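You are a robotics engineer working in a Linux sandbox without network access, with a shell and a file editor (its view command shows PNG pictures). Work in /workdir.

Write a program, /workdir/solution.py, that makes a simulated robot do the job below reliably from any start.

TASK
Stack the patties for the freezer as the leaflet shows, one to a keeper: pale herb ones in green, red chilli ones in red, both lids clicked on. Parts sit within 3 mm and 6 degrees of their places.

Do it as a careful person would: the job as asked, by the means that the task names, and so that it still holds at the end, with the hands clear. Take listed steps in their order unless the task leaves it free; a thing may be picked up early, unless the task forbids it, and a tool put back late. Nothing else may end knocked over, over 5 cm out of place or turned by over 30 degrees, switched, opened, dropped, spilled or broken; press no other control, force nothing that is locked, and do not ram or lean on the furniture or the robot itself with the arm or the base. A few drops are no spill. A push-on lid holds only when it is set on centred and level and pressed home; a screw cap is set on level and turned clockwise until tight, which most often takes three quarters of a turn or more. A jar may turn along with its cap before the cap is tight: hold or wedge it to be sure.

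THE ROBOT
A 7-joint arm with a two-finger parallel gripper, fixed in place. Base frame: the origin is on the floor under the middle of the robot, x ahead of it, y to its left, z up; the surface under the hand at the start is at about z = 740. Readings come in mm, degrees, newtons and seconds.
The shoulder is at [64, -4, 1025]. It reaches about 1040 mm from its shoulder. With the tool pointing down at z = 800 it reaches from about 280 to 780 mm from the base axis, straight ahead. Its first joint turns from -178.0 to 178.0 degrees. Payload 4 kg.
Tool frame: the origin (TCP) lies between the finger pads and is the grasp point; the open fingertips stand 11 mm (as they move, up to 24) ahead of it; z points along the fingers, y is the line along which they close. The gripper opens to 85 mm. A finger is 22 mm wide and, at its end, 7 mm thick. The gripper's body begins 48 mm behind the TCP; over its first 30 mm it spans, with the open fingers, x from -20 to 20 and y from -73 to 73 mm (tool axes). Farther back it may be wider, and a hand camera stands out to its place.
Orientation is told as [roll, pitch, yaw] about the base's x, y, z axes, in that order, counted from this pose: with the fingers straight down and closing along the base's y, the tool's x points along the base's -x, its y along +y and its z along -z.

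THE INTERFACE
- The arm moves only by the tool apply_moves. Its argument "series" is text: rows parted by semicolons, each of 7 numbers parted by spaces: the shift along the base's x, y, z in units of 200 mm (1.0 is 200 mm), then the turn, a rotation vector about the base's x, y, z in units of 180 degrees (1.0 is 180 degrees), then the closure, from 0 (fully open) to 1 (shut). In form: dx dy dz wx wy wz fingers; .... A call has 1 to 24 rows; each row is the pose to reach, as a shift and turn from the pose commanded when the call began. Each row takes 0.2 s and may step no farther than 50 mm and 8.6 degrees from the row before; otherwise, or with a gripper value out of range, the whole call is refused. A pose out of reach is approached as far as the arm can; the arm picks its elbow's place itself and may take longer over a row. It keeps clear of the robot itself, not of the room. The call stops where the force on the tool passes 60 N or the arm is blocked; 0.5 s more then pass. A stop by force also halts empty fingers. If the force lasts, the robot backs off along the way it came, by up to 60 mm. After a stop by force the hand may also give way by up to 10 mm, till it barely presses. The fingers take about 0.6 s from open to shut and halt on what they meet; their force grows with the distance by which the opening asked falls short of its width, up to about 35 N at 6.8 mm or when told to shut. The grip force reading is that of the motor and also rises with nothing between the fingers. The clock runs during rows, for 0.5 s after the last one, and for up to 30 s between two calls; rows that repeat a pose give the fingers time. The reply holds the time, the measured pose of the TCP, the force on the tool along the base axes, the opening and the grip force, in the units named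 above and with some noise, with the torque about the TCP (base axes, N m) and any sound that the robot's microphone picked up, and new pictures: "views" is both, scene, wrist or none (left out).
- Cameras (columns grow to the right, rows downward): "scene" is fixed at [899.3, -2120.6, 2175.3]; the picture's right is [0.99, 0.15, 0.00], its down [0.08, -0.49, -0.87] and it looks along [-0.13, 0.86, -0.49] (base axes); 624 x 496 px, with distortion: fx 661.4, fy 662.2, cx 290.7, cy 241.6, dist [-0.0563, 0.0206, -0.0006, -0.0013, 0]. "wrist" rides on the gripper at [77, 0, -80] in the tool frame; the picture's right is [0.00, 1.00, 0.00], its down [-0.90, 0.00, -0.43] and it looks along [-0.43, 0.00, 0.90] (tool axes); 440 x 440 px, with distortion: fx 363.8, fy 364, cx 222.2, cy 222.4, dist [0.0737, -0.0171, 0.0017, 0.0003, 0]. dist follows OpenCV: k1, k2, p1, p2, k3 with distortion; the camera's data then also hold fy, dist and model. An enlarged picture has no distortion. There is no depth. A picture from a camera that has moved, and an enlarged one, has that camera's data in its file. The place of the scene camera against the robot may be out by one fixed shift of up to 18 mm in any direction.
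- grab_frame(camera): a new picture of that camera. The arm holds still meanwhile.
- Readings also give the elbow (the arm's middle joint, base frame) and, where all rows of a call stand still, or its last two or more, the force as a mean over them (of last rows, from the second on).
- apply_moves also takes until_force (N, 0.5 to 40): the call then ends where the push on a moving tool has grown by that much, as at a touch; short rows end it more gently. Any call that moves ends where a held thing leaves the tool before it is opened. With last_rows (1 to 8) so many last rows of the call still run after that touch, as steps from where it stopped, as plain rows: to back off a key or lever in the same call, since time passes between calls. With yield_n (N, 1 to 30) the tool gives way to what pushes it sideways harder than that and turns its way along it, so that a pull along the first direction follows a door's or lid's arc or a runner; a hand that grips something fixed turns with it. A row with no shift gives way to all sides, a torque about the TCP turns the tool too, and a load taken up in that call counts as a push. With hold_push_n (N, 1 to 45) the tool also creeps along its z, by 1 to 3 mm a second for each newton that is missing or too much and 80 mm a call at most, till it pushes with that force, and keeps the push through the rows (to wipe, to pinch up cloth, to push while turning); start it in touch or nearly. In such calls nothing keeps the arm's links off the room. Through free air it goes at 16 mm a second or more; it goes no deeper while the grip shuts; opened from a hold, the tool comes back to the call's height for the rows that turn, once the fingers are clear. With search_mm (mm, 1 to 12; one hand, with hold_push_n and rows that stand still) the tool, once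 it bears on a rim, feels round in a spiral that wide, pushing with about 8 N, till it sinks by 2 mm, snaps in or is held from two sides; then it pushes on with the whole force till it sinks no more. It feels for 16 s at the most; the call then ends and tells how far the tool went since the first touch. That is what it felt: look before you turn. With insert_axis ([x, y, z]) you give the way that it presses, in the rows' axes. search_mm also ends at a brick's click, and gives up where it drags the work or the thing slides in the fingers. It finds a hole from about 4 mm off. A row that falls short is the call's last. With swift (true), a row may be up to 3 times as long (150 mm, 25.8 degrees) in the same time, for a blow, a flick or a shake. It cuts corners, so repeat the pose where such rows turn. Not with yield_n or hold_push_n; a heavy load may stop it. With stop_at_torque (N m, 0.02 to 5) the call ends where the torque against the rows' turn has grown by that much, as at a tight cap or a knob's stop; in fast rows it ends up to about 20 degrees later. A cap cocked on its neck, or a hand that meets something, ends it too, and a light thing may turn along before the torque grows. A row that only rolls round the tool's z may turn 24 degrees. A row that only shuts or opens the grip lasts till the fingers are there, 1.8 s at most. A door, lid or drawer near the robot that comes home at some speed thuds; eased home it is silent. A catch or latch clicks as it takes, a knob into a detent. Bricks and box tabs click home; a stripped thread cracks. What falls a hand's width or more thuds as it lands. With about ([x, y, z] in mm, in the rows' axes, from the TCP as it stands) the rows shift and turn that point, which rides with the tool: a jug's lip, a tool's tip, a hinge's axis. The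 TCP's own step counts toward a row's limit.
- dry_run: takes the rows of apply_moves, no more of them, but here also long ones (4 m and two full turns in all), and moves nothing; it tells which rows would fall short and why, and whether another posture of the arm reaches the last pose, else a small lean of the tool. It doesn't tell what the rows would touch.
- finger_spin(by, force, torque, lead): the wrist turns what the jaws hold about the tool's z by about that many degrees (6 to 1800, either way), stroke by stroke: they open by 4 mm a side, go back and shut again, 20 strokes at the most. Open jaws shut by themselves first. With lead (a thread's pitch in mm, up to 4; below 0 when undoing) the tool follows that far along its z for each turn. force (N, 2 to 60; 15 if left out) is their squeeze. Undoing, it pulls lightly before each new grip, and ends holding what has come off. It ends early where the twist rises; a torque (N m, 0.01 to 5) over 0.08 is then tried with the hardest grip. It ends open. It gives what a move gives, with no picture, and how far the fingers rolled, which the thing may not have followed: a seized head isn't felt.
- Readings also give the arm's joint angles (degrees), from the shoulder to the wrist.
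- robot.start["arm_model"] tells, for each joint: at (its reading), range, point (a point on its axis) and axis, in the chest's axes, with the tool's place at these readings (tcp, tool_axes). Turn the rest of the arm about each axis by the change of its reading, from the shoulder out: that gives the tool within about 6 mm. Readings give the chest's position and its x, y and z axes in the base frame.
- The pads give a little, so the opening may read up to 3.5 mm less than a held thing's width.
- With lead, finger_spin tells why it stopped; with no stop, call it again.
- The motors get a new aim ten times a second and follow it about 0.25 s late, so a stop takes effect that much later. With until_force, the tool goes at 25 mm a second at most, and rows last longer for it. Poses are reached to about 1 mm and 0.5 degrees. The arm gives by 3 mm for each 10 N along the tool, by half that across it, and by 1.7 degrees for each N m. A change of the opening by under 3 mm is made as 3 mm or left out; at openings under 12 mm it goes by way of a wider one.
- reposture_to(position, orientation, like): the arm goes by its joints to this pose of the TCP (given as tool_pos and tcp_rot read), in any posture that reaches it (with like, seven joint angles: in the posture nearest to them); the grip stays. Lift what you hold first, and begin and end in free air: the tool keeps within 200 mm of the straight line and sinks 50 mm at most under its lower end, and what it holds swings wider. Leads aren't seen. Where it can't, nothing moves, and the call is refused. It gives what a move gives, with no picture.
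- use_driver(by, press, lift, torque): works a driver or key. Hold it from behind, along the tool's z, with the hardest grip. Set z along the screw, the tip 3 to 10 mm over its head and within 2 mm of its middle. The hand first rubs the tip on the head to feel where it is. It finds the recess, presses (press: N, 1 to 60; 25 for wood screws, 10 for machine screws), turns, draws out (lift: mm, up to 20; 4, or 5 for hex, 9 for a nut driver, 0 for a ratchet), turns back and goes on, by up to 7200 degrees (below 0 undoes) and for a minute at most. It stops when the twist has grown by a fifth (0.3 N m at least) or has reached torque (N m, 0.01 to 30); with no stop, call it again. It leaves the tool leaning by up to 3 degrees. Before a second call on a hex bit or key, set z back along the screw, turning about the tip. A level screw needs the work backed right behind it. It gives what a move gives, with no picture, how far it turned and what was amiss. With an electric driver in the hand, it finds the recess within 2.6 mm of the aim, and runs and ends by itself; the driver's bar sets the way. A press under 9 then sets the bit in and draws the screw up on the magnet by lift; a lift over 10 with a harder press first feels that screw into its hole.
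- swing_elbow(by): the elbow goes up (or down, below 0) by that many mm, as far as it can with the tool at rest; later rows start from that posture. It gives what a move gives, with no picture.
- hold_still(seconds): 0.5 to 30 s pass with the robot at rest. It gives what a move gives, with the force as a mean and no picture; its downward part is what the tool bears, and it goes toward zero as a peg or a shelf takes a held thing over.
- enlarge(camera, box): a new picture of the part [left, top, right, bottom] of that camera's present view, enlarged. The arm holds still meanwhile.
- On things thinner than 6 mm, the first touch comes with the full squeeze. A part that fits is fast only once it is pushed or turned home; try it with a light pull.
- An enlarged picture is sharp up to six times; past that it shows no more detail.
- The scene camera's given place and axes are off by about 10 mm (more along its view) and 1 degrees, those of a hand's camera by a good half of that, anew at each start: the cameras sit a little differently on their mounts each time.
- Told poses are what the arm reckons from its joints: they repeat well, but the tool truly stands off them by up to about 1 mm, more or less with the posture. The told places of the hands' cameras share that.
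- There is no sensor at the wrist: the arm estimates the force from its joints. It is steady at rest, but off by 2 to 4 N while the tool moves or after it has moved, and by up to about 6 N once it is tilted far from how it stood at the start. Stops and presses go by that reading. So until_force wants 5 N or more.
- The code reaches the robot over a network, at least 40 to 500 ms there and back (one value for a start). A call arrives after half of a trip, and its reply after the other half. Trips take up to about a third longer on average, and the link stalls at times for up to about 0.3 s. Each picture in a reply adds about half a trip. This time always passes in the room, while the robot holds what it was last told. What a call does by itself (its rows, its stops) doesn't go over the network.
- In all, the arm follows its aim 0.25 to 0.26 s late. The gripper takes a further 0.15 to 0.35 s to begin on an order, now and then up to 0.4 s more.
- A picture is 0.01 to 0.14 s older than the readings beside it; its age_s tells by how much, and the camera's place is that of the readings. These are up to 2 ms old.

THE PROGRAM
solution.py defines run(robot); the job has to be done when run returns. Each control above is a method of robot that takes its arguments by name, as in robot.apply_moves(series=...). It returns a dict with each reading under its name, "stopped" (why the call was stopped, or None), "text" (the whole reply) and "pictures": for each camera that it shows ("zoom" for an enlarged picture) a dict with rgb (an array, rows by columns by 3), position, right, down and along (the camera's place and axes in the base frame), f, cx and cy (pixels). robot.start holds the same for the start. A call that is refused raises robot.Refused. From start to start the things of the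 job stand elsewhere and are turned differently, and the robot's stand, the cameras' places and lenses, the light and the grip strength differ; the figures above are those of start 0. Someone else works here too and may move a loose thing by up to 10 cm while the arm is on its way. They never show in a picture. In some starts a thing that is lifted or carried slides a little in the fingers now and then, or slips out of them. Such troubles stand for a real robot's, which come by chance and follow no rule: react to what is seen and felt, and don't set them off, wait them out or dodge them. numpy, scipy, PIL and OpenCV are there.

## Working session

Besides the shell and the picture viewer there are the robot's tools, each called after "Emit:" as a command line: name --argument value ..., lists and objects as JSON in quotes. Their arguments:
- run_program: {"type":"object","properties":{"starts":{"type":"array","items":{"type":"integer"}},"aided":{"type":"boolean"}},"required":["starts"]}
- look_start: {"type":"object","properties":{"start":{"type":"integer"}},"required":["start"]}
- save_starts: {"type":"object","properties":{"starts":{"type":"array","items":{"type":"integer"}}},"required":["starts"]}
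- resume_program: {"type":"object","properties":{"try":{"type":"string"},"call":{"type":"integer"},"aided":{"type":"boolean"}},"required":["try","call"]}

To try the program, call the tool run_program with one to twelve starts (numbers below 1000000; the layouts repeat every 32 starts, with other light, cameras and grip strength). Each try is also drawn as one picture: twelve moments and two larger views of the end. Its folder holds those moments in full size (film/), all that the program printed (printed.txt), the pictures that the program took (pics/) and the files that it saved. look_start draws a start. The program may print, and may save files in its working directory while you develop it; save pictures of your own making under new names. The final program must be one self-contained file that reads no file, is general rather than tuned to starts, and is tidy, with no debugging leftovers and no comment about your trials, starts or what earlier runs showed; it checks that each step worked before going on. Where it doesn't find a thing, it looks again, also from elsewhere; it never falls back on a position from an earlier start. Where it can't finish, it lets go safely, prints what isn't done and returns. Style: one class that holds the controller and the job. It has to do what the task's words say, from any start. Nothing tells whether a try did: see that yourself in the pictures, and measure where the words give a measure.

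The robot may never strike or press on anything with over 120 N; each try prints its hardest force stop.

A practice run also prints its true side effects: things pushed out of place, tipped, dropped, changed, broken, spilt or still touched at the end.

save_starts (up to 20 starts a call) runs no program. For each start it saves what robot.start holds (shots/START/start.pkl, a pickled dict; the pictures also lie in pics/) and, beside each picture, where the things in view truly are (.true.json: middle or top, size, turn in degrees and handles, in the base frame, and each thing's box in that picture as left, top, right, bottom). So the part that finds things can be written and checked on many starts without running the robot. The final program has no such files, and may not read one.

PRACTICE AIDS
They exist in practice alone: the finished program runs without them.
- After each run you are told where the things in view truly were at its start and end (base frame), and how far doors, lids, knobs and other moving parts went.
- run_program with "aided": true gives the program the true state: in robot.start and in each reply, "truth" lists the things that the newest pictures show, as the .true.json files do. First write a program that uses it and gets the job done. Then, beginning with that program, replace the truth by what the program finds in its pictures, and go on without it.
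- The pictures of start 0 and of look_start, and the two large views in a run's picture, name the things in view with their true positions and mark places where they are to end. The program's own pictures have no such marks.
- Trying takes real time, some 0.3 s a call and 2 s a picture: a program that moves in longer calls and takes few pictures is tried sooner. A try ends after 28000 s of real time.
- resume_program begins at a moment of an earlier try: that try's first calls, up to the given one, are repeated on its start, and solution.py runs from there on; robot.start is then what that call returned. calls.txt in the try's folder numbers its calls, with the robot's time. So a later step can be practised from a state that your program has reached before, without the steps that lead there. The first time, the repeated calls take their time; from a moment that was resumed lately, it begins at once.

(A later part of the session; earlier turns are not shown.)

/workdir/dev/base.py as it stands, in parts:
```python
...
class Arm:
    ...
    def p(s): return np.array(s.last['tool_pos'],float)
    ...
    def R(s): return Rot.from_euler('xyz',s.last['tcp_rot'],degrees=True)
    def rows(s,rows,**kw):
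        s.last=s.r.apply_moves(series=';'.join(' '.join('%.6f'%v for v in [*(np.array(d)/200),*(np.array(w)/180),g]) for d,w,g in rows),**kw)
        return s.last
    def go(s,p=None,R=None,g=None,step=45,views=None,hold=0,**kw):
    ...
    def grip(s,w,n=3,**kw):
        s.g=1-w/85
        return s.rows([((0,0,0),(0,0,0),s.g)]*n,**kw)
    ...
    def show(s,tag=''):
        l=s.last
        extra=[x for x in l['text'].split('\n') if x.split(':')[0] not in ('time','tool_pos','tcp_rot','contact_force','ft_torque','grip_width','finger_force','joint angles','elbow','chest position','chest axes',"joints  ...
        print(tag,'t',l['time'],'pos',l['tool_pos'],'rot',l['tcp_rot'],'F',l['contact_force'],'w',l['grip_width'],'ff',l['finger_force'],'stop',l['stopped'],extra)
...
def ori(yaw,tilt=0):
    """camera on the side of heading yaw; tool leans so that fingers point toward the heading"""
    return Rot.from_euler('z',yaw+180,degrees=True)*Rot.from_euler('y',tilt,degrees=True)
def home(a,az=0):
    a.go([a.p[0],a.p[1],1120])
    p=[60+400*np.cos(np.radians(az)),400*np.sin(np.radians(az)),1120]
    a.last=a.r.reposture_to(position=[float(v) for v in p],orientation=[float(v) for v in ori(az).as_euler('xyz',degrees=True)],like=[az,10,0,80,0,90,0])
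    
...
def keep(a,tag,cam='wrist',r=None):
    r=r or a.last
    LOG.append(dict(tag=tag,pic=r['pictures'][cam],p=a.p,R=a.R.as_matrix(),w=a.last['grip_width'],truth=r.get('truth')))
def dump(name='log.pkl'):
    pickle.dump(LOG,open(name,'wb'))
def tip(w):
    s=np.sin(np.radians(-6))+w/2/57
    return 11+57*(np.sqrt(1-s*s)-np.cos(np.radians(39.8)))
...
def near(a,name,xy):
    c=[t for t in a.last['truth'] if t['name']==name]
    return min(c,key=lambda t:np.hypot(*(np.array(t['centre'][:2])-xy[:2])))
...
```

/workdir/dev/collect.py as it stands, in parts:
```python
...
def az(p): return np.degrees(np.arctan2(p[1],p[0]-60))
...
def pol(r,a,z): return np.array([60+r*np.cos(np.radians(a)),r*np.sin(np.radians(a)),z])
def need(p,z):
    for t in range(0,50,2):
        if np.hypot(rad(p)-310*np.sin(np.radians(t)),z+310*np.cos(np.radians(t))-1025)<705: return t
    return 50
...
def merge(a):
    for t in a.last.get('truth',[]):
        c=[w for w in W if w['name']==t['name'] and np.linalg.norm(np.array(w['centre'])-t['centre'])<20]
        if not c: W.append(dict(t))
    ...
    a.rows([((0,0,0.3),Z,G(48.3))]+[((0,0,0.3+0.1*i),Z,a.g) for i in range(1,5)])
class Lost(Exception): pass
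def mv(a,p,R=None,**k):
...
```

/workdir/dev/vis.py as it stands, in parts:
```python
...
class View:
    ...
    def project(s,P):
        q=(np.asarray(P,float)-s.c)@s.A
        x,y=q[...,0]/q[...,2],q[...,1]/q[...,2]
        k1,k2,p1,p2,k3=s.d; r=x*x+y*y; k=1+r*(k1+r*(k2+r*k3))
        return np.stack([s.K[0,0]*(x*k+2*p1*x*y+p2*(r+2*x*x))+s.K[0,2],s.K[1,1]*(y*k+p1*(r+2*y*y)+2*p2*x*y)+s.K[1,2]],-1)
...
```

View /workdir/dev/s.png

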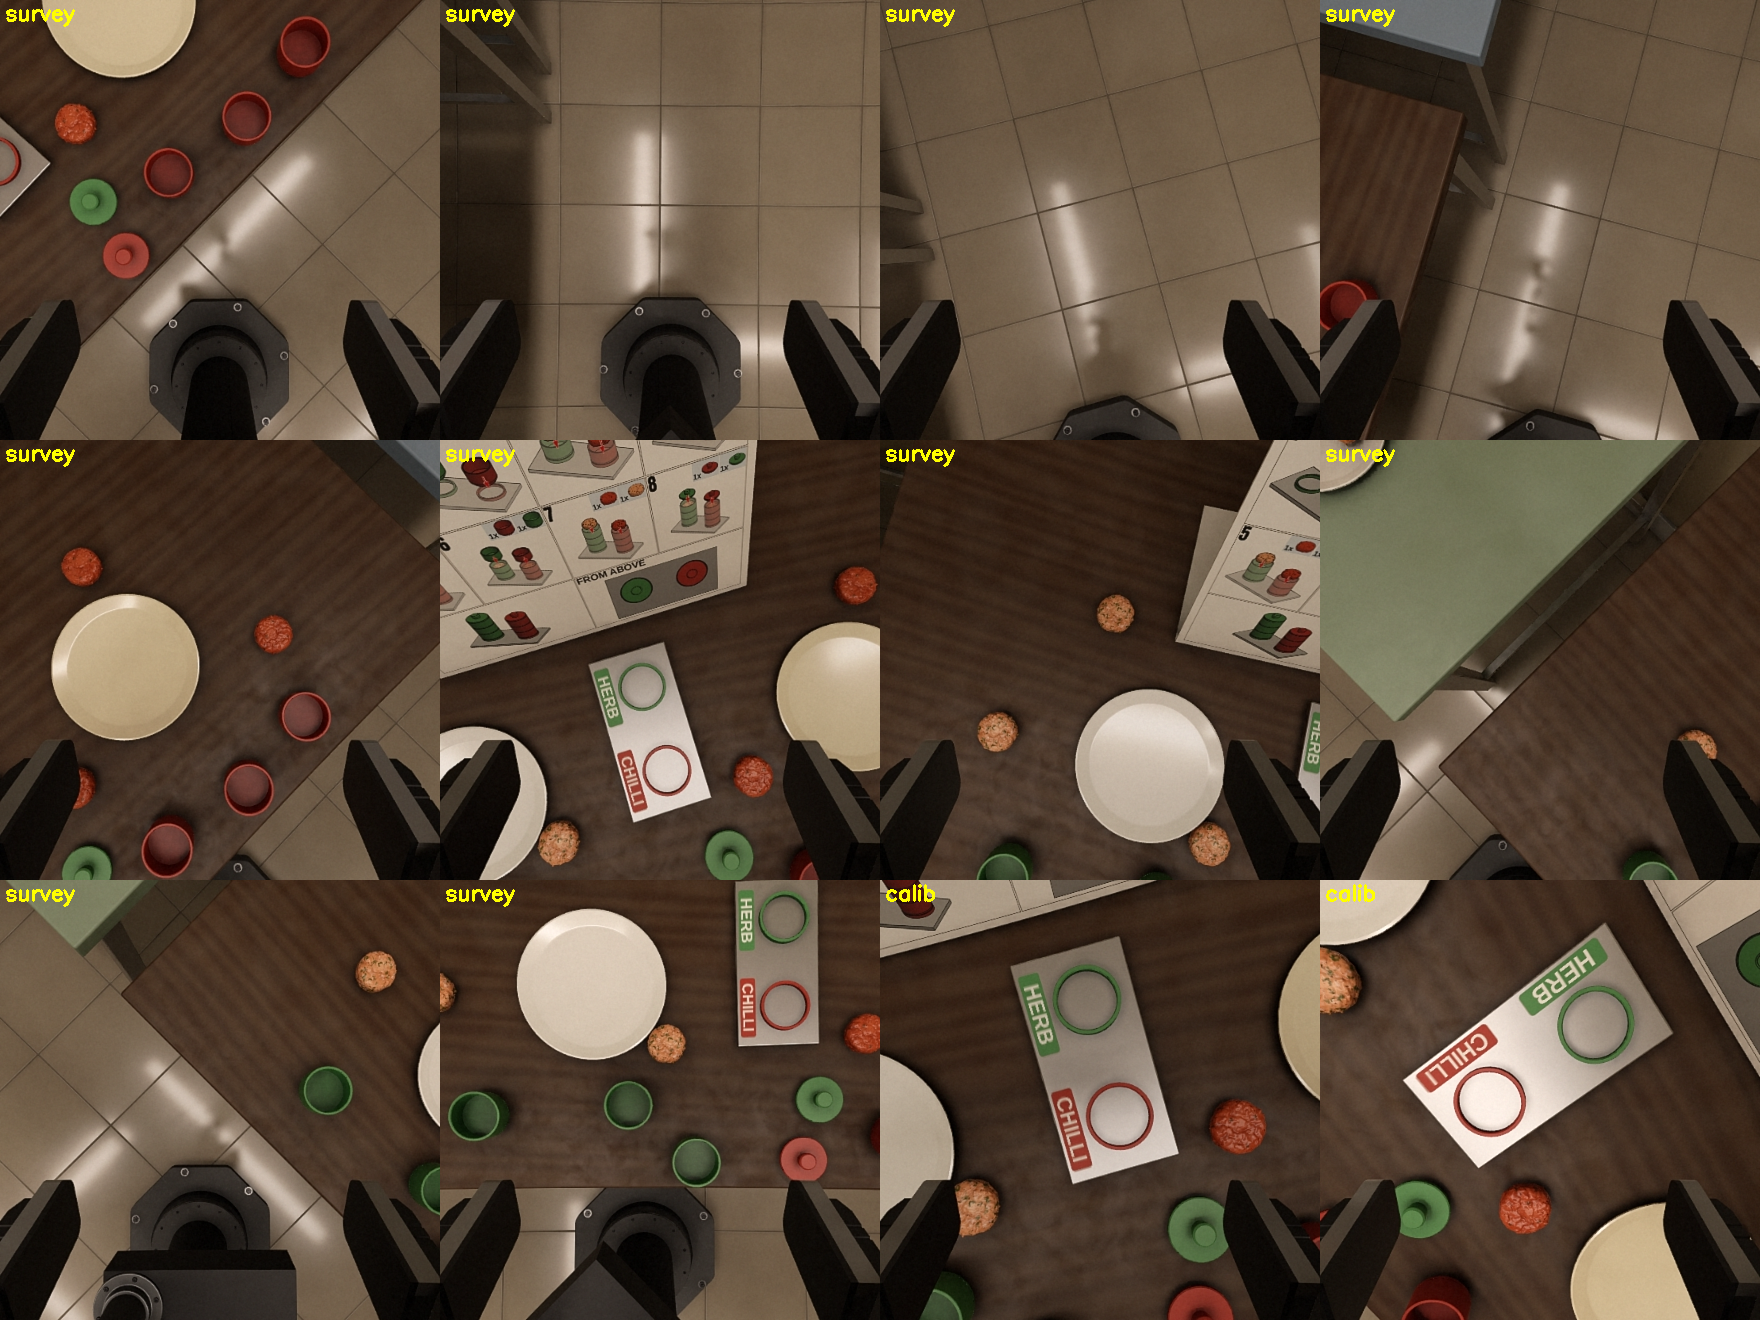

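```bash
cd /workdir; python3 - <<'E'
s=open('dev/collect.py').read()
open('dev/common.py','w').write(s[:s.index('class Lost')]+'''
def survey(a):
    home(a)
    for r,tl,A in [(400,25,(0,-45)),(650,30,(-60,-30,0,30,60,90)),(400,25,(90,45))]:
        for x in A:
            a.go(pol(r,x,1120),ori(x,tl),views='wrist'); keep(a,'survey'); merge(a)
''')
E
cat dev/base.py dev/common.py > solution.py; cat >> solution.py <<'E'
def run(robot):
    a=Arm(robot); survey(a)
    P6=[w for w in W if 'patty' in w['name'] and 'plate' not in w['name']]
    for t,v in zip(P6,['spin4',49.4,49.15,(48.6,49.4),'spin2',49.3]):
        name=t['name']; c=np.array(t['centre'],float); tl=need(c,820); R=ori(az(c),tl)
        a.grip(66,n=1); a.go([*a.p[:2],1060]); a.go([*c[:2],1060],R); print(v,'tilt',tl,end=': ')
        for k in range(8 if not isinstance(v,str) else 2):
            for j in range(5):
                a.go([*c[:2],800],R,views='wrist'); t=near(a,name,c); n=np.array(t['centre'],float)
                ok=np.hypot(*(n-c)[:2])<1.5; c=n
                if ok: break
            top=t['foot_top_z'][1]; P=np.array([*c[:2],top-11+3*np.sin(np.radians(tl))])-R.apply([0,0,-1])*tip(50)
            a.go([*P[:2],800],R); a.go(P,R)
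            if isinstance(v,str):
                try: a.last=robot.finger_spin(by=-10,force=int(v[-1]),lead=-0.5)
                except robot.Refused as e: print(e); break
                a.show(); a.g=1-a.last['grip_width']/85; R=a.R
            elif isinstance(v,tuple):
                a.g=G(v[1]); a.rows([((0,0,0.3),Z,G(v[0]))]+[((0,0,0.3+0.1*i),Z,a.g) for i in range(1,5)])
            else: a.grip(v,n=1)
            s='%.1f/%.1f'%(a.last['grip_width'],a.last['finger_force'])
            d=-45*np.array([np.cos(np.radians(az(c))),np.sin(np.radians(az(c))),0])
            a.rows([((0,0,25),Z,a.g),((0,0,45),Z,a.g),(d+(0,0,45),Z,a.g),(d+(0,0,45),Z,a.g),((0,0,45),Z,a.g),((0,0,45),Z,a.g),((0,0,20),Z,a.g)],views='wrist')
            t=near(a,name,c); e=np.array(t['centre'])-c-(a.p-P)
            print(s+'>%.1f'%a.last['finger_force'],'ok' if abs(e).max()<1.6 else e.round(0),end=' | ')
            a.go(P+[0,0,1],R); a.grip(66,n=1)
        print()
E
```

```text
(no output)
```

Emit:
run_program --starts '[3,13]' --aided true

```text
start 3: the program ran to its end; ended at 462 s after 287 calls; force stops 0; side effects: ke herb patty0 broken; ke chilli patty0 broken; picture: runs/018_start3/film.png
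truly, at the start (base frame, mm): keeper holder middle [493.0, -50.0, 749.0], turned -90.0 degrees; green keeper middle [375.0, 11.0, 758.0], turned 151.0 degrees; herb patty middle [342.0, 155.0, 749.0], turned 176.0 degrees; green keeper middle [602.0, 39.0, 758.0], turned 3.0 degrees; herb patty middle [568.0, 379.0, 749.0], turned 85.0 degrees; green keeper middle [342.0, 313.0, 758.0], turned 151.0 degrees; herb patty middle [656.0, 237.0, 749.0], turned -156.0 degrees; red keeper middle [358.0, -189.0, 758.0], turned -126.0 degrees; red keeper middle [329.0, -291.0, 758.0], turned 94.0 degrees; chilli patty middle [597.0, -46.0, 749.0], turned -16.0 degrees; red keeper middle [382.0, -376.0, 758.0], turned 101.0 degrees; green lid middle [328.0, -81.0, 752.0], turned 98.0 degrees; red lid middle [613.0, -165.0, 752.0], turned 172.0 degrees; patty plate middle [530.0, 210.0, 747.0], turned 90.0 degrees
truly, at the end (base frame, mm): keeper holder middle [493.0, -50.0, 749.0], turned -90.0 degrees; green keeper middle [375.0, 11.0, 758.0], turned 151.0 degrees; herb patty middle [341.0, 156.0, 749.0], turned -164.0 degrees; green keeper middle [602.0, 39.0, 758.0], turned 3.0 degrees; herb patty middle [559.0, 380.0, 749.0], turned 91.0 degrees; green keeper middle [342.0, 313.0, 758.0], turned 151.0 degrees; herb patty middle [653.0, 243.0, 749.0], turned -155.0 degrees; red keeper middle [358.0, -189.0, 758.0], turned -126.0 degrees; chilli patty middle [289.0, -412.0, 749.0], turned -151.0 degrees; red keeper middle [329.0, -291.0, 758.0], turned 94.0 degrees; chilli patty middle [595.0, -42.0, 749.0], turned -16.0 degrees; red keeper middle [382.0, -376.0, 758.0], turned 101.0 degrees; chilli patty middle [400.0, -481.0, 749.0], turned -157.0 degrees; green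 lid middle [328.0, -81.0, 752.0], turned 98.0 degrees; red lid middle [613.0, -165.0, 752.0], turned 172.0 degrees; patty plate middle [530.0, -310.0, 747.0], turned 90.0 degrees
spin4 tilt 0:  t 51.6 pos [342.1, 154.1, 770.8] rot [-0.2, -0.1, -141.3] F [-0.3, 0.4, 1.7] w 48.8 ff 0.2 stop None ['mean force: [-0.32, 0.34, 2.57]', 'fingers rolled: -10.0', 'strokes: 1']
48.8/0.2>0.1 [ -1.   0. -21.] |  t 65.3 pos [341.0, 155.8, 769.3] rot [0.2, -0.3, -131.0] F [1.9, -1.0, 1.7] w 34.0 ff 0.2 stop None ['mean force: [1.88, -1.13, 1.75]', 'fingers rolled: -10.0', 'strokes: 1']
34.0/0.2>0.0 [  0.   1. -20.] | 
49.4 tilt 0: 49.9/1.5>2.2 ok | 49.9/1.4>1.4 ok | 50.4/0.7>1.0 ok | 49.9/1.8>1.5 ok | 49.9/1.1>1.4 ok | 50.4/0.9>0.5 ok | 49.7/1.6>1.6 ok | 49.9/0.4>0.5 ok | 
49.15 tilt 0: 46.0/21.0>0.0 [ -2.   0. -26.] | 49.2/0.2>0.0 [ -1.  -0. -20.] | 49.2/0.0>0.1 [ -0.   1. -20.] | 49.2/0.0>0.0 [ -1.  -0. -21.] | 49.2/0.0>0.0 [ -1.   1. -20.] | 49.2/0.0>0.1 [  0.   1. -20.] | 49.2/0.1>0.1 [ -1.  -1. -20.] | 49.2/0.0>0.0 [  0.   1. -20.] | 
(48.6, 49.4) tilt 0: 49.7/1.1>0.7 ok | 49.2/1.7>1.9 ok | 49.2/1.6>1.7 ok | 49.7/1.3>0.8 ok | 49.2/1.3>1.5 ok | 49.7/1.5>0.9 ok | 49.7/0.9>0.6 ok | 49.2/2.0>1.5 ok | 
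spin2 tilt 0:  t 353.2 pos [287.7, -413.3, 770.7] rot [-0.3, 0.1, 129.3] F [0.9, 0.7, 0.0] w 43.9 ff 0.1 stop None ['mean force: [1.0, 0.66, 0.14]', 'fingers rolled: -10.0', 'strokes: 1']
43.9/0.1>0.0 [  1.   1. -22.] |  t 366.9 pos [287.8, -412.6, 769.6] rot [-0.2, 0.3, 139.2] F [0.9, -1.4, 1.4] w 35.2 ff 0.0 stop None ['mean force: [0.84, -1.45, 1.42]', 'fingers rolled: -10.0', 'strokes: 1']
35.2/0.0>0.1 [  1.   1. -20.] | 
49.3 tilt 0: 49.7/1.8>1.5 ok | 49.9/1.1>1.1 ok | 49.9/0.8>1.0 ok | 49.7/0.8>0.8 ok | 49.9/0.8>0.5 ok | 49.9/0.8>0.7 [-0.  2. -0.] | 49.9/0.2>0.1 [  0.  -0. -20.] | 49.2/1.3>1.0 ok |

start 13: the program ran to its end; ended at 457 s after 289 calls; force stops 0; side effects: ke herb patty0 broken; ke chilli patty1 broken; picture: runs/018_start13/film.png
truly, at the start (base frame, mm): keeper holder middle [461.0, 60.0, 749.0], turned -94.0 degrees; green keeper middle [573.0, 102.0, 758.0], turned 79.0 degrees; herb patty middle [608.0, 467.0, 749.0], turned -165.0 degrees; green keeper middle [371.0, 322.0, 758.0], turned -59.0 degrees; herb patty middle [531.0, 292.0, 754.0], turned 39.0 degrees; green keeper middle [407.0, 472.0, 758.0], turned -81.0 degrees; herb patty middle [487.0, 504.0, 749.0], turned -77.0 degrees; red keeper middle [325.0, -106.0, 758.0], turned 69.0 degrees; chilli patty middle [292.0, -315.0, 749.0], turned 23.0 degrees; red keeper middle [621.0, 2.0, 758.0], turned 20.0 degrees; chilli patty middle [490.0, -227.0, 754.0], turned -132.0 degrees; red keeper middle [363.0, -225.0, 758.0], turned -163.0 degrees; chilli patty middle [687.0, -292.0, 749.0], turned -147.0 degrees; green lid middle [382.0, 230.0, 752.0], turned 169.0 degrees; red lid middle [337.0, 42.0, 752.0], turned -129.0 degrees; patty plate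 middle [550.0, 301.0, 747.0], turned 90.0 degrees
truly, at the end (base frame, mm): keeper holder middle [461.0, 60.0, 749.0], turned -94.0 degrees; green keeper middle [573.0, 102.0, 758.0], turned 79.0 degrees; herb patty middle [608.0, 467.0, 749.0], turned -146.0 degrees; green keeper middle [371.0, 322.0, 758.0], turned -59.0 degrees; herb patty middle [537.0, 322.0, 754.0], turned 43.0 degrees; green keeper middle [407.0, 472.0, 758.0], turned -81.0 degrees; herb patty middle [484.0, 501.0, 749.0], turned -74.0 degrees; red keeper middle [325.0, -106.0, 758.0], turned 69.0 degrees; chilli patty middle [293.0, -314.0, 749.0], turned 25.0 degrees; red keeper middle [621.0, 2.0, 758.0], turned 20.0 degrees; chilli patty middle [488.0, -226.0, 754.0], turned -113.0 degrees; red keeper middle [363.0, -225.0, 758.0], turned -163.0 degrees; chilli patty middle [693.0, -293.0, 749.0], turned -149.0 degrees; green lid middle [382.0, 230.0, 752.0], turned 169.0 degrees; red lid middle [337.0, 42.0, 752.0], turned -129.0 degrees; patty plate middle [518.0, -205.0, 747.0], turned 90.0 degrees
spin4 tilt 6:  t 51.5 pos [606.0, 464.3, 770.6] rot [0.8, 6.2, -129.5] F [0.9, -1.6, 0.0] w 54.9 ff 0.1 stop None ['mean force: [0.73, -1.52, 0.45]', 'fingers rolled: -10.0', 'strokes: 1']
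54.9/0.1>0.0 [  1.   1. -22.] |  t 64.1 pos [607.5, 465.9, 770.0] rot [1.9, 5.9, -119.4] F [-0.8, -1.7, -0.8] w 50.0 ff 0.0 stop None ['mean force: [-0.78, -1.71, -0.83]', 'fingers rolled: -10.0', 'strokes: 1']
50.0/0.0>0.1 [ -1.  -0. -21.] | 
49.4 tilt 0: 49.7/1.2>1.0 ok | 50.0/1.1>0.7 ok | 50.0/0.6>0.5 ok | 50.0/0.5>0.2 [  2.  -1. -21.] | 49.7/0.4>0.7 ok | 49.7/0.6>0.1 ok | 50.0/1.1>1.1 ok | 50.0/0.3>0.1 ok | 
49.15 tilt 0: 49.7/1.6>1.4 ok | 50.0/1.4>1.3 ok | 50.0/0.6>0.6 ok | 49.7/0.9>1.4 ok | 49.7/1.2>1.2 ok | 50.0/0.8>1.1 ok | 49.3/1.4>1.4 ok | 49.7/0.8>0.4 ok | 
(48.6, 49.4) tilt 0: 49.3/1.5>1.6 ok | 50.0/0.0>0.1 [  0.   0. -21.] | 48.6/0.1>0.0 [  0.  -0. -20.] | 48.6/0.0>0.1 [ -0.   0. -20.] | 48.6/0.0>0.1 [ -1.  -0. -20.] | 48.6/0.1>0.0 [  1.   0. -20.] | 48.6/0.1>0.0 [  0.   0. -21.] | 48.6/0.0>0.0 [  1.  -0. -21.] | 
spin2 tilt 0:  t 343.6 pos [489.4, -226.9, 775.9] rot [-0.1, 0.1, 162.0] F [0.1, -2.4, 0.5] w 53.9 ff 0.0 stop None ['mean force: [0.14, -2.4, 0.72]', 'fingers rolled: -10.0', 'strokes: 1']
53.9/0.0>0.1 [ -0.   1. -22.] |  t 356.3 pos [489.1, -226.1, 774.4] rot [-0.1, 0.2, 171.8] F [0.4, -2.0, 1.1] w 48.3 ff 0.2 stop None ['mean force: [0.42, -1.96, 1.05]', 'fingers rolled: -10.0', 'strokes: 1']
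48.3/0.2>0.2 [ -1.   0. -20.] | 
49.3 tilt 0: 50.0/1.3>0.7 ok | 50.0/1.1>0.8 ok | 50.0/0.2>0.1 [ -1.  -1. -21.] | 49.7/0.1>0.9 ok | 49.7/0.5>0.7 ok | 50.0/0.5>0.8 ok | 50.0/0.4>0.2 [  7.  -2. -20.] | 49.7/0.9>0.3 ok |
```

```bash
cd /workdir; cat dev/base.py dev/common.py > solution.py; cat >> solution.py <<'E'
def run(robot):
    a=Arm(robot); survey(a)
    P6=[w for w in W if 'patty' in w['name'] and 'plate' not in w['name']]
    V=[(66,10,0),(80,10,0),(54,10,0),(66,16,0),(66,12,25)]; S={v:[] for v in V}
    for t in P6:
        name=t['name']; c=np.array(t['centre'],float); tl0=need(c,820); R=ori(az(c),tl0)
        a.grip(66,n=1); a.go([*a.p[:2],1060]); a.go([*c[:2],1060],R)
        for op,dep,tl in V+V:
            tl=max(tl,tl0); R=ori(az(c),tl)
            for j in range(5):
                a.go([*c[:2],800],R,views='wrist'); t=near(a,name,c); n=np.array(t['centre'],float)
                ok=np.hypot(*(n-c)[:2])<1.5; c=n
                if ok: break
            top=t['foot_top_z'][1]; P=np.array([*c[:2],top-dep+3*np.sin(np.radians(tl))])-R.apply([0,0,-1])*tip(50)
            a.grip(max(op,62),n=1); a.go([*P[:2],800],R); a.go(P,R)
            if op<62: a.grip(op,n=1)
            a.grip(49.4,n=1); f=[a.last['finger_force']]; w=a.last['grip_width']
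            a.rows([((0,0,10),Z,a.g),((0,0,20),Z,a.g)]); f.append(a.last['finger_force'])
            a.last=robot.hold_still(seconds=0.5); f.append(a.last['finger_force'])
            S[[v for v in V if v[:2]==(op,dep)][0]].append((w,*f))
            a.go(P+[0,0,1],R); a.grip(66,n=1)
    for v in V:
        x=np.array(S[v]); print(v,'mean',x.mean(0).round(2),'f',' '.join('%.1f'%q for q in x[:,1:].mean(1)),'within sd %.2f'%x[:,1:].std(1,ddof=1).mean())
E
```

```text
(no output)
```

Emit:
run_program --starts '[45,35]' --aided true

```text
start 45: the program ran to its end; ended at 640 s after 586 calls; force stops 0; side effects: none; picture: runs/019_start45/film.png
truly, at the start (base frame, mm): keeper holder middle [461.0, 60.0, 749.0], turned -94.0 degrees; green keeper middle [573.0, 102.0, 758.0], turned 79.0 degrees; herb patty middle [608.0, 467.0, 749.0], turned -165.0 degrees; green keeper middle [371.0, 322.0, 758.0], turned -59.0 degrees; herb patty middle [531.0, 292.0, 754.0], turned 39.0 degrees; green keeper middle [407.0, 472.0, 758.0], turned -81.0 degrees; herb patty middle [487.0, 504.0, 749.0], turned -77.0 degrees; red keeper middle [325.0, -106.0, 758.0], turned 69.0 degrees; red keeper middle [621.0, 2.0, 758.0], turned 20.0 degrees; chilli patty middle [490.0, -227.0, 754.0], turned -132.0 degrees; red keeper middle [363.0, -225.0, 758.0], turned -163.0 degrees; chilli patty middle [687.0, -292.0, 749.0], turned -147.0 degrees; green lid middle [382.0, 230.0, 752.0], turned 169.0 degrees; red lid middle [337.0, 42.0, 752.0], turned -129.0 degrees; patty plate middle [550.0, 301.0, 747.0], turned 90.0 degrees
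truly, at the end (base frame, mm): keeper holder middle [461.0, 60.0, 749.0], turned -94.0 degrees; green keeper middle [573.0, 102.0, 758.0], turned 79.0 degrees; herb patty middle [605.0, 468.0, 749.0], turned -168.0 degrees; green keeper middle [371.0, 322.0, 758.0], turned -59.0 degrees; herb patty middle [532.0, 292.0, 754.0], turned 43.0 degrees; green keeper middle [407.0, 472.0, 758.0], turned -81.0 degrees; herb patty middle [486.0, 503.0, 749.0], turned -74.0 degrees; red keeper middle [325.0, -106.0, 758.0], turned 69.0 degrees; chilli patty middle [296.0, -314.0, 749.0], turned 25.0 degrees; red keeper middle [621.0, 2.0, 758.0], turned 20.0 degrees; chilli patty middle [492.0, -224.0, 754.0], turned -129.0 degrees; red keeper middle [363.0, -225.0, 758.0], turned -163.0 degrees; chilli patty middle [691.0, -294.0, 749.0], turned -150.0 degrees; green lid middle [382.0, 230.0, 752.0], turned 169.0 degrees; red lid middle [337.0, 42.0, 752.0], turned -129.0 degrees; patty plate middle [518.0, -206.0, 747.0], turned 90.0 degrees
(66, 10, 0) mean [49.88  0.91  0.72  0.71] f 1.8 0.1 0.5 0.8 1.4 0.0 0.6 0.9 0.7 1.0 1.5 0.1 within sd 0.19
(80, 10, 0) mean [49.82  0.94  0.87  0.72] f 1.1 0.1 1.4 1.0 0.9 1.0 1.2 0.7 1.1 0.8 0.7 0.1 within sd 0.23
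(54, 10, 0) mean [49.8   0.68  0.6   0.43] f 0.0 0.1 1.1 0.1 0.6 0.5 0.9 0.3 0.7 0.5 1.0 1.0 within sd 0.21
(66, 16, 0) mean [49.89  0.38  0.3   0.42] f 0.0 0.1 0.8 0.1 0.0 0.7 0.9 0.1 1.0 0.1 0.1 0.5 within sd 0.13
(66, 12, 25) mean [49.8   0.29  0.38  0.24] f 0.1 0.1 1.2 0.0 0.0 0.7 0.9 0.0 0.1 0.0 0.0 0.4 within sd 0.13

start 35: the program ran to its end; ended at 642 s after 584 calls; force stops 0; side effects: none; picture: runs/019_start35/film.png
truly, at the start (base frame, mm): keeper holder middle [493.0, -50.0, 749.0], turned -90.0 degrees; green keeper middle [375.0, 11.0, 758.0], turned 151.0 degrees; herb patty middle [342.0, 155.0, 749.0], turned 176.0 degrees; green keeper middle [602.0, 39.0, 758.0], turned 3.0 degrees; herb patty middle [568.0, 379.0, 749.0], turned 85.0 degrees; green keeper middle [342.0, 313.0, 758.0], turned 151.0 degrees; herb patty middle [656.0, 237.0, 749.0], turned -156.0 degrees; red keeper middle [358.0, -189.0, 758.0], turned -126.0 degrees; chilli patty middle [288.0, -413.0, 749.0], turned -170.0 degrees; red keeper middle [329.0, -291.0, 758.0], turned 94.0 degrees; chilli patty middle [597.0, -46.0, 749.0], turned -16.0 degrees; red keeper middle [382.0, -376.0, 758.0], turned 101.0 degrees; chilli patty middle [396.0, -489.0, 749.0], turned -162.0 degrees; green lid middle [328.0, -81.0, 752.0], turned 98.0 degrees; red lid middle [613.0, -165.0, 752.0], turned 172.0 degrees; patty plate middle [530.0, 210.0, 747.0], turned 90.0 degrees
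truly, at the end (base frame, mm): keeper holder middle [493.0, -50.0, 749.0], turned -90.0 degrees; green keeper middle [375.0, 11.0, 758.0], turned 151.0 degrees; herb patty middle [341.0, 158.0, 749.0], turned 175.0 degrees; green keeper middle [602.0, 39.0, 758.0], turned 3.0 degrees; herb patty middle [565.0, 379.0, 749.0], turned 88.0 degrees; green keeper middle [342.0, 313.0, 758.0], turned 151.0 degrees; herb patty middle [654.0, 242.0, 749.0], turned -153.0 degrees; red keeper middle [358.0, -189.0, 758.0], turned -126.0 degrees; chilli patty middle [287.0, -415.0, 749.0], turned -168.0 degrees; red keeper middle [329.0, -291.0, 758.0], turned 94.0 degrees; chilli patty middle [600.0, -45.0, 749.0], turned -15.0 degrees; red keeper middle [382.0, -376.0, 758.0], turned 101.0 degrees; chilli patty middle [404.0, -488.0, 749.0], turned -156.0 degrees; green lid middle [328.0, -81.0, 752.0], turned 98.0 degrees; red lid middle [613.0, -165.0, 752.0], turned 172.0 degrees; patty plate middle [530.0, -310.0, 747.0], turned 90.0 degrees
(66, 10, 0) mean [49.75  0.91  0.9   0.85] f 1.1 0.1 1.1 1.5 0.1 0.1 1.3 1.7 0.1 1.0 1.6 0.8 within sd 0.17
(80, 10, 0) mean [49.88  0.74  0.69  0.62] f 0.7 0.0 0.7 1.1 0.0 0.0 0.7 1.0 1.1 0.9 0.7 1.2 within sd 0.24
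(54, 10, 0) mean [49.83  0.79  0.76  0.88] f 0.7 1.0 1.7 1.0 0.0 0.0 2.0 0.7 0.9 0.1 0.9 0.8 within sd 0.24
(66, 16, 0) mean [49.83  0.82  0.72  0.69] f 0.1 0.6 1.1 1.4 0.1 0.0 1.1 1.6 0.8 0.1 1.4 0.8 within sd 0.22
(66, 12, 25) mean [49.83  0.62  0.36  0.44] f 0.1 0.0 0.8 0.9 0.0 0.0 0.6 0.7 0.9 0.1 0.9 0.7 within sd 0.22
```

```bash
cd /workdir; cat dev/base.py dev/common.py > solution.py; cat >> solution.py <<'E'
def run(robot):
    a=Arm(robot); home(a); out=[]
    for name,c in [('herb patty',(568,379,749)),('chilli patty',(400,-488,749))]:
        c=np.array(c,float); R=ori(az(c))
        a.grip(62,n=1); a.go([*a.p[:2],1060]); a.go([*c[:2],1060],R)
        for dy in np.arange(-45,46,2.5):
            R=ori(az(c)+dy)
            for j in range(5):
                a.go([*c[:2],790 if dy==-45 else 770],R,views='wrist'); t=near(a,name,c); n=np.array(t['centre'],float)
                ok=np.hypot(*(n-c)[:2])<1.5; c=n
                if ok: break
            a.go([*c[:2],770],R)
            a.grip(49.4,n=1); f=[a.last['finger_force']]; w=[a.last['grip_width']]
            a.rows([((0,0,3),Z,a.g)],views='wrist'); f.append(a.last['finger_force']); w.append(a.last['grip_width']); t2=near(a,name,c)
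            a.go([*c[:2],770],R); f.append(a.last['finger_force']); w.append(a.last['grip_width'])
            out.append((name,a.last['tcp_rot'][2],t['yaw'],t2['yaw'],np.mean(w),np.mean(f)))
            a.grip(62,n=1)
    pickle.dump(out,open('yaw.pkl','wb'))
E
```

```text
(no output)
```

Emit:
run_program --starts '[35]' --aided true

```text
start 35: the program ran to its end; ended at 452 s after 456 calls; force stops 0; side effects: none; picture: runs/020_start35/film.png
truly, at the start (base frame, mm): keeper holder middle [493.0, -50.0, 749.0], turned -90.0 degrees; green keeper middle [375.0, 11.0, 758.0], turned 151.0 degrees; herb patty middle [342.0, 155.0, 749.0], turned 176.0 degrees; green keeper middle [602.0, 39.0, 758.0], turned 3.0 degrees; herb patty middle [568.0, 379.0, 749.0], turned 85.0 degrees; green keeper middle [342.0, 313.0, 758.0], turned 151.0 degrees; herb patty middle [656.0, 237.0, 749.0], turned -156.0 degrees; red keeper middle [358.0, -189.0, 758.0], turned -126.0 degrees; chilli patty middle [288.0, -413.0, 749.0], turned -170.0 degrees; red keeper middle [329.0, -291.0, 758.0], turned 94.0 degrees; chilli patty middle [597.0, -46.0, 749.0], turned -16.0 degrees; red keeper middle [382.0, -376.0, 758.0], turned 101.0 degrees; chilli patty middle [396.0, -489.0, 749.0], turned -162.0 degrees; green lid middle [328.0, -81.0, 752.0], turned 98.0 degrees; red lid middle [613.0, -165.0, 752.0], turned 172.0 degrees; patty plate middle [530.0, 210.0, 747.0], turned 90.0 degrees
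truly, at the end (base frame, mm): keeper holder middle [493.0, -50.0, 749.0], turned -90.0 degrees; green keeper middle [375.0, 11.0, 758.0], turned 151.0 degrees; herb patty middle [342.0, 155.0, 749.0], turned 176.0 degrees; green keeper middle [602.0, 39.0, 758.0], turned 3.0 degrees; herb patty middle [560.0, 391.0, 749.0], turned 88.0 degrees; green keeper middle [342.0, 313.0, 758.0], turned 151.0 degrees; herb patty middle [656.0, 237.0, 749.0], turned -156.0 degrees; red keeper middle [358.0, -189.0, 758.0], turned -126.0 degrees; chilli patty middle [288.0, -413.0, 749.0], turned -170.0 degrees; red keeper middle [329.0, -291.0, 758.0], turned 94.0 degrees; chilli patty middle [597.0, -46.0, 749.0], turned -16.0 degrees; red keeper middle [382.0, -376.0, 758.0], turned 101.0 degrees; chilli patty middle [409.0, -485.0, 749.0], turned -163.0 degrees; green lid middle [328.0, -81.0, 752.0], turned 98.0 degrees; red lid middle [613.0, -165.0, 752.0], turned 172.0 degrees; patty plate middle [530.0, -310.0, 747.0], turned 90.0 degrees
```

```bash
cd /workdir; python3 - <<'E'
import pickle,glob
o=pickle.load(open(sorted(glob.glob('runs/*_start35/yaw.pkl'))[-1],'rb'))
for nm in ('herb patty','chilli patty'):
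    print(nm,' | '.join('%d %d %.1f %.1f'%((y-a)%180,(y-b)%180,w,f) for n,y,a,b,w,f in o if n==nm))
E
```

```text
herb patty 86 86 49.9 1.8 | 89 89 50.4 1.1 | 91 91 49.9 1.9 | 94 95 49.9 1.0 | 97 97 50.4 1.0 | 101 101 49.7 0.6 | 104 103 49.9 1.0 | 105 105 49.9 1.0 | 108 107 50.4 0.6 | 109 109 49.9 1.8 | 112 112 50.4 1.0 | 113 114 49.9 1.6 | 117 117 49.9 1.2 | 119 119 50.4 0.8 | 122 123 49.7 1.1 | 124 124 49.8 0.6 | 126 126 49.9 0.9 | 128 128 49.7 1.4 | 131 131 49.9 1.0 | 132 132 49.9 0.1 | 135 135 49.9 0.1 | 137 137 49.9 0.1 | 140 141 49.7 1.0 | 144 145 49.2 0.1 | 148 147 49.2 0.0 | 149 149 49.7 0.2 | 151 151 49.7 0.4 | 153 153 49.9 0.3 | 155 155 49.9 0.4 | 159 159 49.9 0.5 | 161 161 49.9 0.1 | 164 165 49.9 0.0 | 167 167 49.9 0.0 | 170 170 49.9 0.1 | 172 172 49.9 0.3 | 174 173 49.9 0.1 | 175 175 49.7 1.2
chilli patty 61 61 49.9 1.4 | 63 62 50.4 1.0 | 65 65 49.9 1.6 | 67 67 50.4 1.4 | 70 70 49.9 1.8 | 73 73 49.9 1.3 | 76 76 50.4 0.7 | 79 79 49.7 1.0 | 81 81 49.9 0.8 | 83 83 49.9 1.1 | 85 85 50.4 0.7 | 88 88 49.9 1.9 | 92 92 49.7 1.0 | 94 94 49.0 3.7 | 96 96 49.9 1.2 | 100 100 49.9 0.4 | 104 104 50.4 0.8 | 106 105 49.9 1.7 | 108 108 50.4 1.2 | 110 110 49.9 1.6 | 113 113 50.1 1.4 | 116 116 50.4 0.7 | 118 119 49.8 1.7 | 122 122 49.9 1.1 | 126 126 50.4 1.0 | 128 127 49.7 1.5 | 129 129 49.9 0.7 | 132 132 50.4 1.0 | 134 134 49.9 1.7 | 137 137 50.4 1.0 | 139 139 49.8 1.8 | 142 142 49.9 0.7 | 145 145 49.9 0.5 | 148 148 49.7 1.1 | 149 149 49.9 0.8 | 152 152 50.4 0.8 | 153 153 49.9 1.5
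```

Emit:
save_starts --starts '[64,65,66,67,68,69,70,71,72,73,74,75,76,77,78,79]'

```text
shots/64: start.pkl, pics/000_scene.true.json, pics/000_wrist.true.json
shots/65: start.pkl, pics/000_scene.true.json, pics/000_wrist.true.json
shots/66: start.pkl, pics/000_scene.true.json, pics/000_wrist.true.json
shots/67: start.pkl, pics/000_scene.true.json, pics/000_wrist.true.json
shots/68: start.pkl, pics/000_scene.true.json, pics/000_wrist.true.json
shots/69: start.pkl, pics/000_scene.true.json, pics/000_wrist.true.json
shots/70: start.pkl, pics/000_scene.true.json, pics/000_wrist.true.json
shots/71: start.pkl, pics/000_scene.true.json, pics/000_wrist.true.json
shots/72: start.pkl, pics/000_scene.true.json, pics/000_wrist.true.json
shots/73: start.pkl, pics/000_scene.true.json, pics/000_wrist.true.json
shots/74: start.pkl, pics/000_scene.true.json, pics/000_wrist.true.json
shots/75: start.pkl, pics/000_scene.true.json, pics/000_wrist.true.json
shots/76: start.pkl, pics/000_scene.true.json, pics/000_wrist.true.json
shots/77: start.pkl, pics/000_scene.true.json, pics/000_wrist.true.json
shots/78: start.pkl, pics/000_scene.true.json, pics/000_wrist.true.json
shots/79: start.pkl, pics/000_scene.true.json, pics/000_wrist.true.json
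```

Emit:
save_starts --starts '[96,97,98,99,100,101,102,103,104,105,106,107,108,109,110,111]'

```text
shots/96: start.pkl, pics/000_scene.true.json, pics/000_wrist.true.json
shots/97: start.pkl, pics/000_scene.true.json, pics/000_wrist.true.json
shots/98: start.pkl, pics/000_scene.true.json, pics/000_wrist.true.json
shots/99: start.pkl, pics/000_scene.true.json, pics/000_wrist.true.json
shots/100: start.pkl, pics/000_scene.true.json, pics/000_wrist.true.json
shots/101: start.pkl, pics/000_scene.true.json, pics/000_wrist.true.json
shots/102: start.pkl, pics/000_scene.true.json, pics/000_wrist.true.json
shots/103: start.pkl, pics/000_scene.true.json, pics/000_wrist.true.json
shots/104: start.pkl, pics/000_scene.true.json, pics/000_wrist.true.json
shots/105: start.pkl, pics/000_scene.true.json, pics/000_wrist.true.json
shots/106: start.pkl, pics/000_scene.true.json, pics/000_wrist.true.json
shots/107: start.pkl, pics/000_scene.true.json, pics/000_wrist.true.json
shots/108: start.pkl, pics/000_scene.true.json, pics/000_wrist.true.json
shots/109: start.pkl, pics/000_scene.true.json, pics/000_wrist.true.json
shots/110: start.pkl, pics/000_scene.true.json, pics/000_wrist.true.json
shots/111: start.pkl, pics/000_scene.true.json, pics/000_wrist.true.json
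```

```bash
cd /workdir; python3 - <<'E'
import cv2,numpy as np
S=list(range(16))+list(range(64,80))+list(range(96,112))
ims=[]
for s in S:
    im=cv2.resize(cv2.imread(f'shots/{s}/pics/000_wrist.png'),(200,200),interpolation=cv2.INTER_AREA); cv2.putText(im,str(s),(3,14),0,0.5,(0,255,255),1); ims.append(im)
cv2.imwrite('dev/s.png',np.vstack([np.hstack(ims[i:i+8]) for i in range(0,48,8)]))
E
```

```text
(no output)
```

View /workdir/dev/s.png

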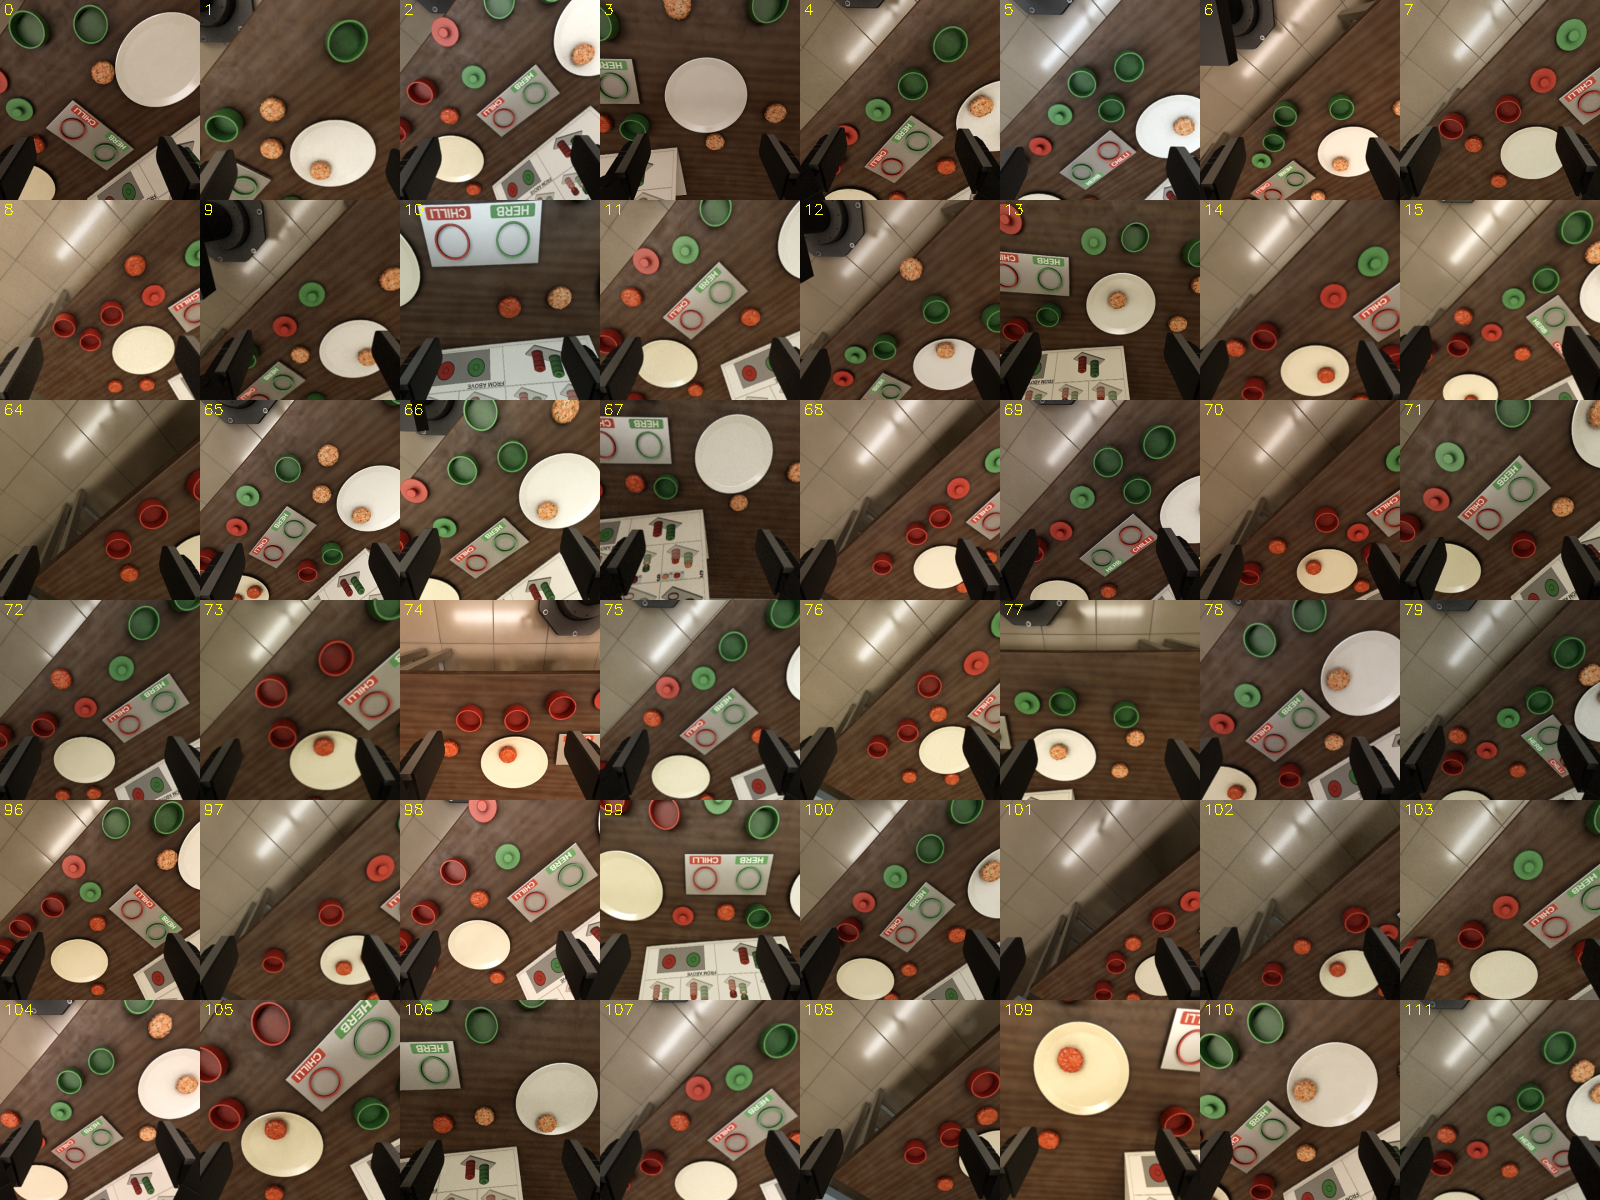

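```bash
cd /workdir; cat > dev/t2.py <<'E'
import pickle,json,sys; sys.path.insert(0,'dev')
from vis import *
import matplotlib; matplotlib.use('Agg'); import matplotlib.pyplot as plt
E
python3 -c "import matplotlib" 2>&1; cat > dev/t2.py <<'E'
import pickle,json,sys; sys.path.insert(0,'dev')
from vis import *
S=list(range(16))+list(range(64,80))+list(range(96,112))
D={}
def feat(c): c=np.array(c)+6; return np.array([np.log(c[0]/c[1]),np.log(c[2]/c[1]),np.log(c.max())])
for s in S:
    v=View(pickle.load(open(f'shots/{s}/start.pkl','rb'))['pictures']['wrist'])
    T=json.load(open(f'shots/{s}/pics/000_wrist.true.json'))['things']
    im=cv2.GaussianBlur(v.rgb,(0,0),1.0)
    def samp(c,r,z):
        a=np.arange(40)*np.pi/20; P=np.array([*c[:2],z])+r*np.c_[np.cos(a),np.sin(a),0*a]; uv=v.project(P).round().astype(int)
        if uv.min()<0 or uv.max()>439 or uv[:,1].max()>290: return None
        return np.median(im[uv[:,1],uv[:,0]],0)
    rows=[];tab=[]
    for t in T:
        n=t['name'];c=t['centre'];top=t['foot_top_z'][1]
        if 'holder' in n or 'leaf' in n: continue
        if 'plate' in n: rows.append((n,samp(c,70,745))); continue
        if 'keeper' in n: rows+=[(n+' rim',samp(c,28.4,776)),(n+' in',samp(c,18,770))]
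        elif 'lid' in n: rows.append((n,samp(c,22,749)))
        else: rows.append((n,samp(c,14,top)))
        if top!=764 or 'lid' in n:
            x=samp(c,55,740)
            if x is not None and x.max()<150: tab.append(feat(x))
    if not tab: continue
    tb=np.median(tab,0); D.setdefault('table',[]).append(np.r_[tb,tb*0])
    for n,x in rows:
        if x is not None: D.setdefault(n,[]).append(np.r_[feat(x),feat(x)-tb])
np.set_printoptions(precision=2,suppress=True,linewidth=200)
for n,x in sorted(D.items()):
    x=np.array(x); print('%-18s'%n,len(x),'min',x.min(0),'med',np.median(x,0),'max',x.max(0))
E
python3 dev/t2.py
```

```text
Traceback (most recent call last):
  File "<string>", line 1, in <module>
    import matplotlib
ModuleNotFoundError: No module named 'matplotlib'
chilli patty       16 min [ 0.32 -0.66  4.71  0.04 -0.3   0.06] med [ 0.79 -0.52  5.22  0.52 -0.24  0.77] max [ 0.9  -0.29  5.4   0.6  -0.05  0.92]
green keeper in    44 min [-0.65 -0.9   3.71 -0.95 -0.57 -0.58] med [-0.36 -0.54  4.37 -0.62 -0.25 -0.03] max [-0.12 -0.26  4.89 -0.35 -0.02  0.31]
green keeper rim   41 min [-0.58 -0.82  3.83 -0.77 -0.49 -0.52] med [-0.1  -0.5   4.28 -0.36 -0.19 -0.14] max [ 0.19 -0.21  4.85 -0.07  0.07  0.44]
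green lid          25 min [-0.42 -0.66  4.47 -0.72 -0.32 -0.02] med [-0.35 -0.52  4.91 -0.61 -0.25  0.52] max [ 0.21 -0.26  5.19 -0.07 -0.02  0.65]
herb patty         25 min [ 0.26 -0.54  5.08  0.02 -0.22  0.78] med [ 0.37 -0.41  5.29  0.09 -0.13  0.88] max [ 0.45 -0.29  5.5   0.18 -0.05  1.07]
patty plate        7 min [ 0.02 -0.2   5.28 -0.31  0.13  0.95] med [ 0.05 -0.12  5.34 -0.23  0.19  1.04] max [ 0.08 -0.08  5.53 -0.17  0.27  1.3 ]
red keeper in      20 min [ 0.5  -0.38  4.36  0.2  -0.1  -0.1 ] med [ 1.22 -0.28  4.65  0.82  0.07  0.21] max [ 1.53 -0.08  4.93  1.25  0.25  0.57]
red keeper rim     19 min [ 0.44 -0.44  4.34  0.14 -0.09 -0.07] med [ 0.76 -0.35  4.64  0.4  -0.02  0.21] max [ 1.21 -0.15  5.21  0.91  0.13  0.49]
red lid            19 min [ 0.55 -0.34  4.94  0.32  0.    0.56] med [ 0.93 -0.24  5.2   0.64  0.05  0.72] max [ 1.01 -0.07  5.37  0.74  0.13  0.85]
table              43 min [ 0.19 -0.39  4.04  0.   -0.    0.  ] med [ 0.28 -0.31  4.39  0.    0.    0.  ] max [ 0.42 -0.18  4.72  0.   -0.    0.  ]
```

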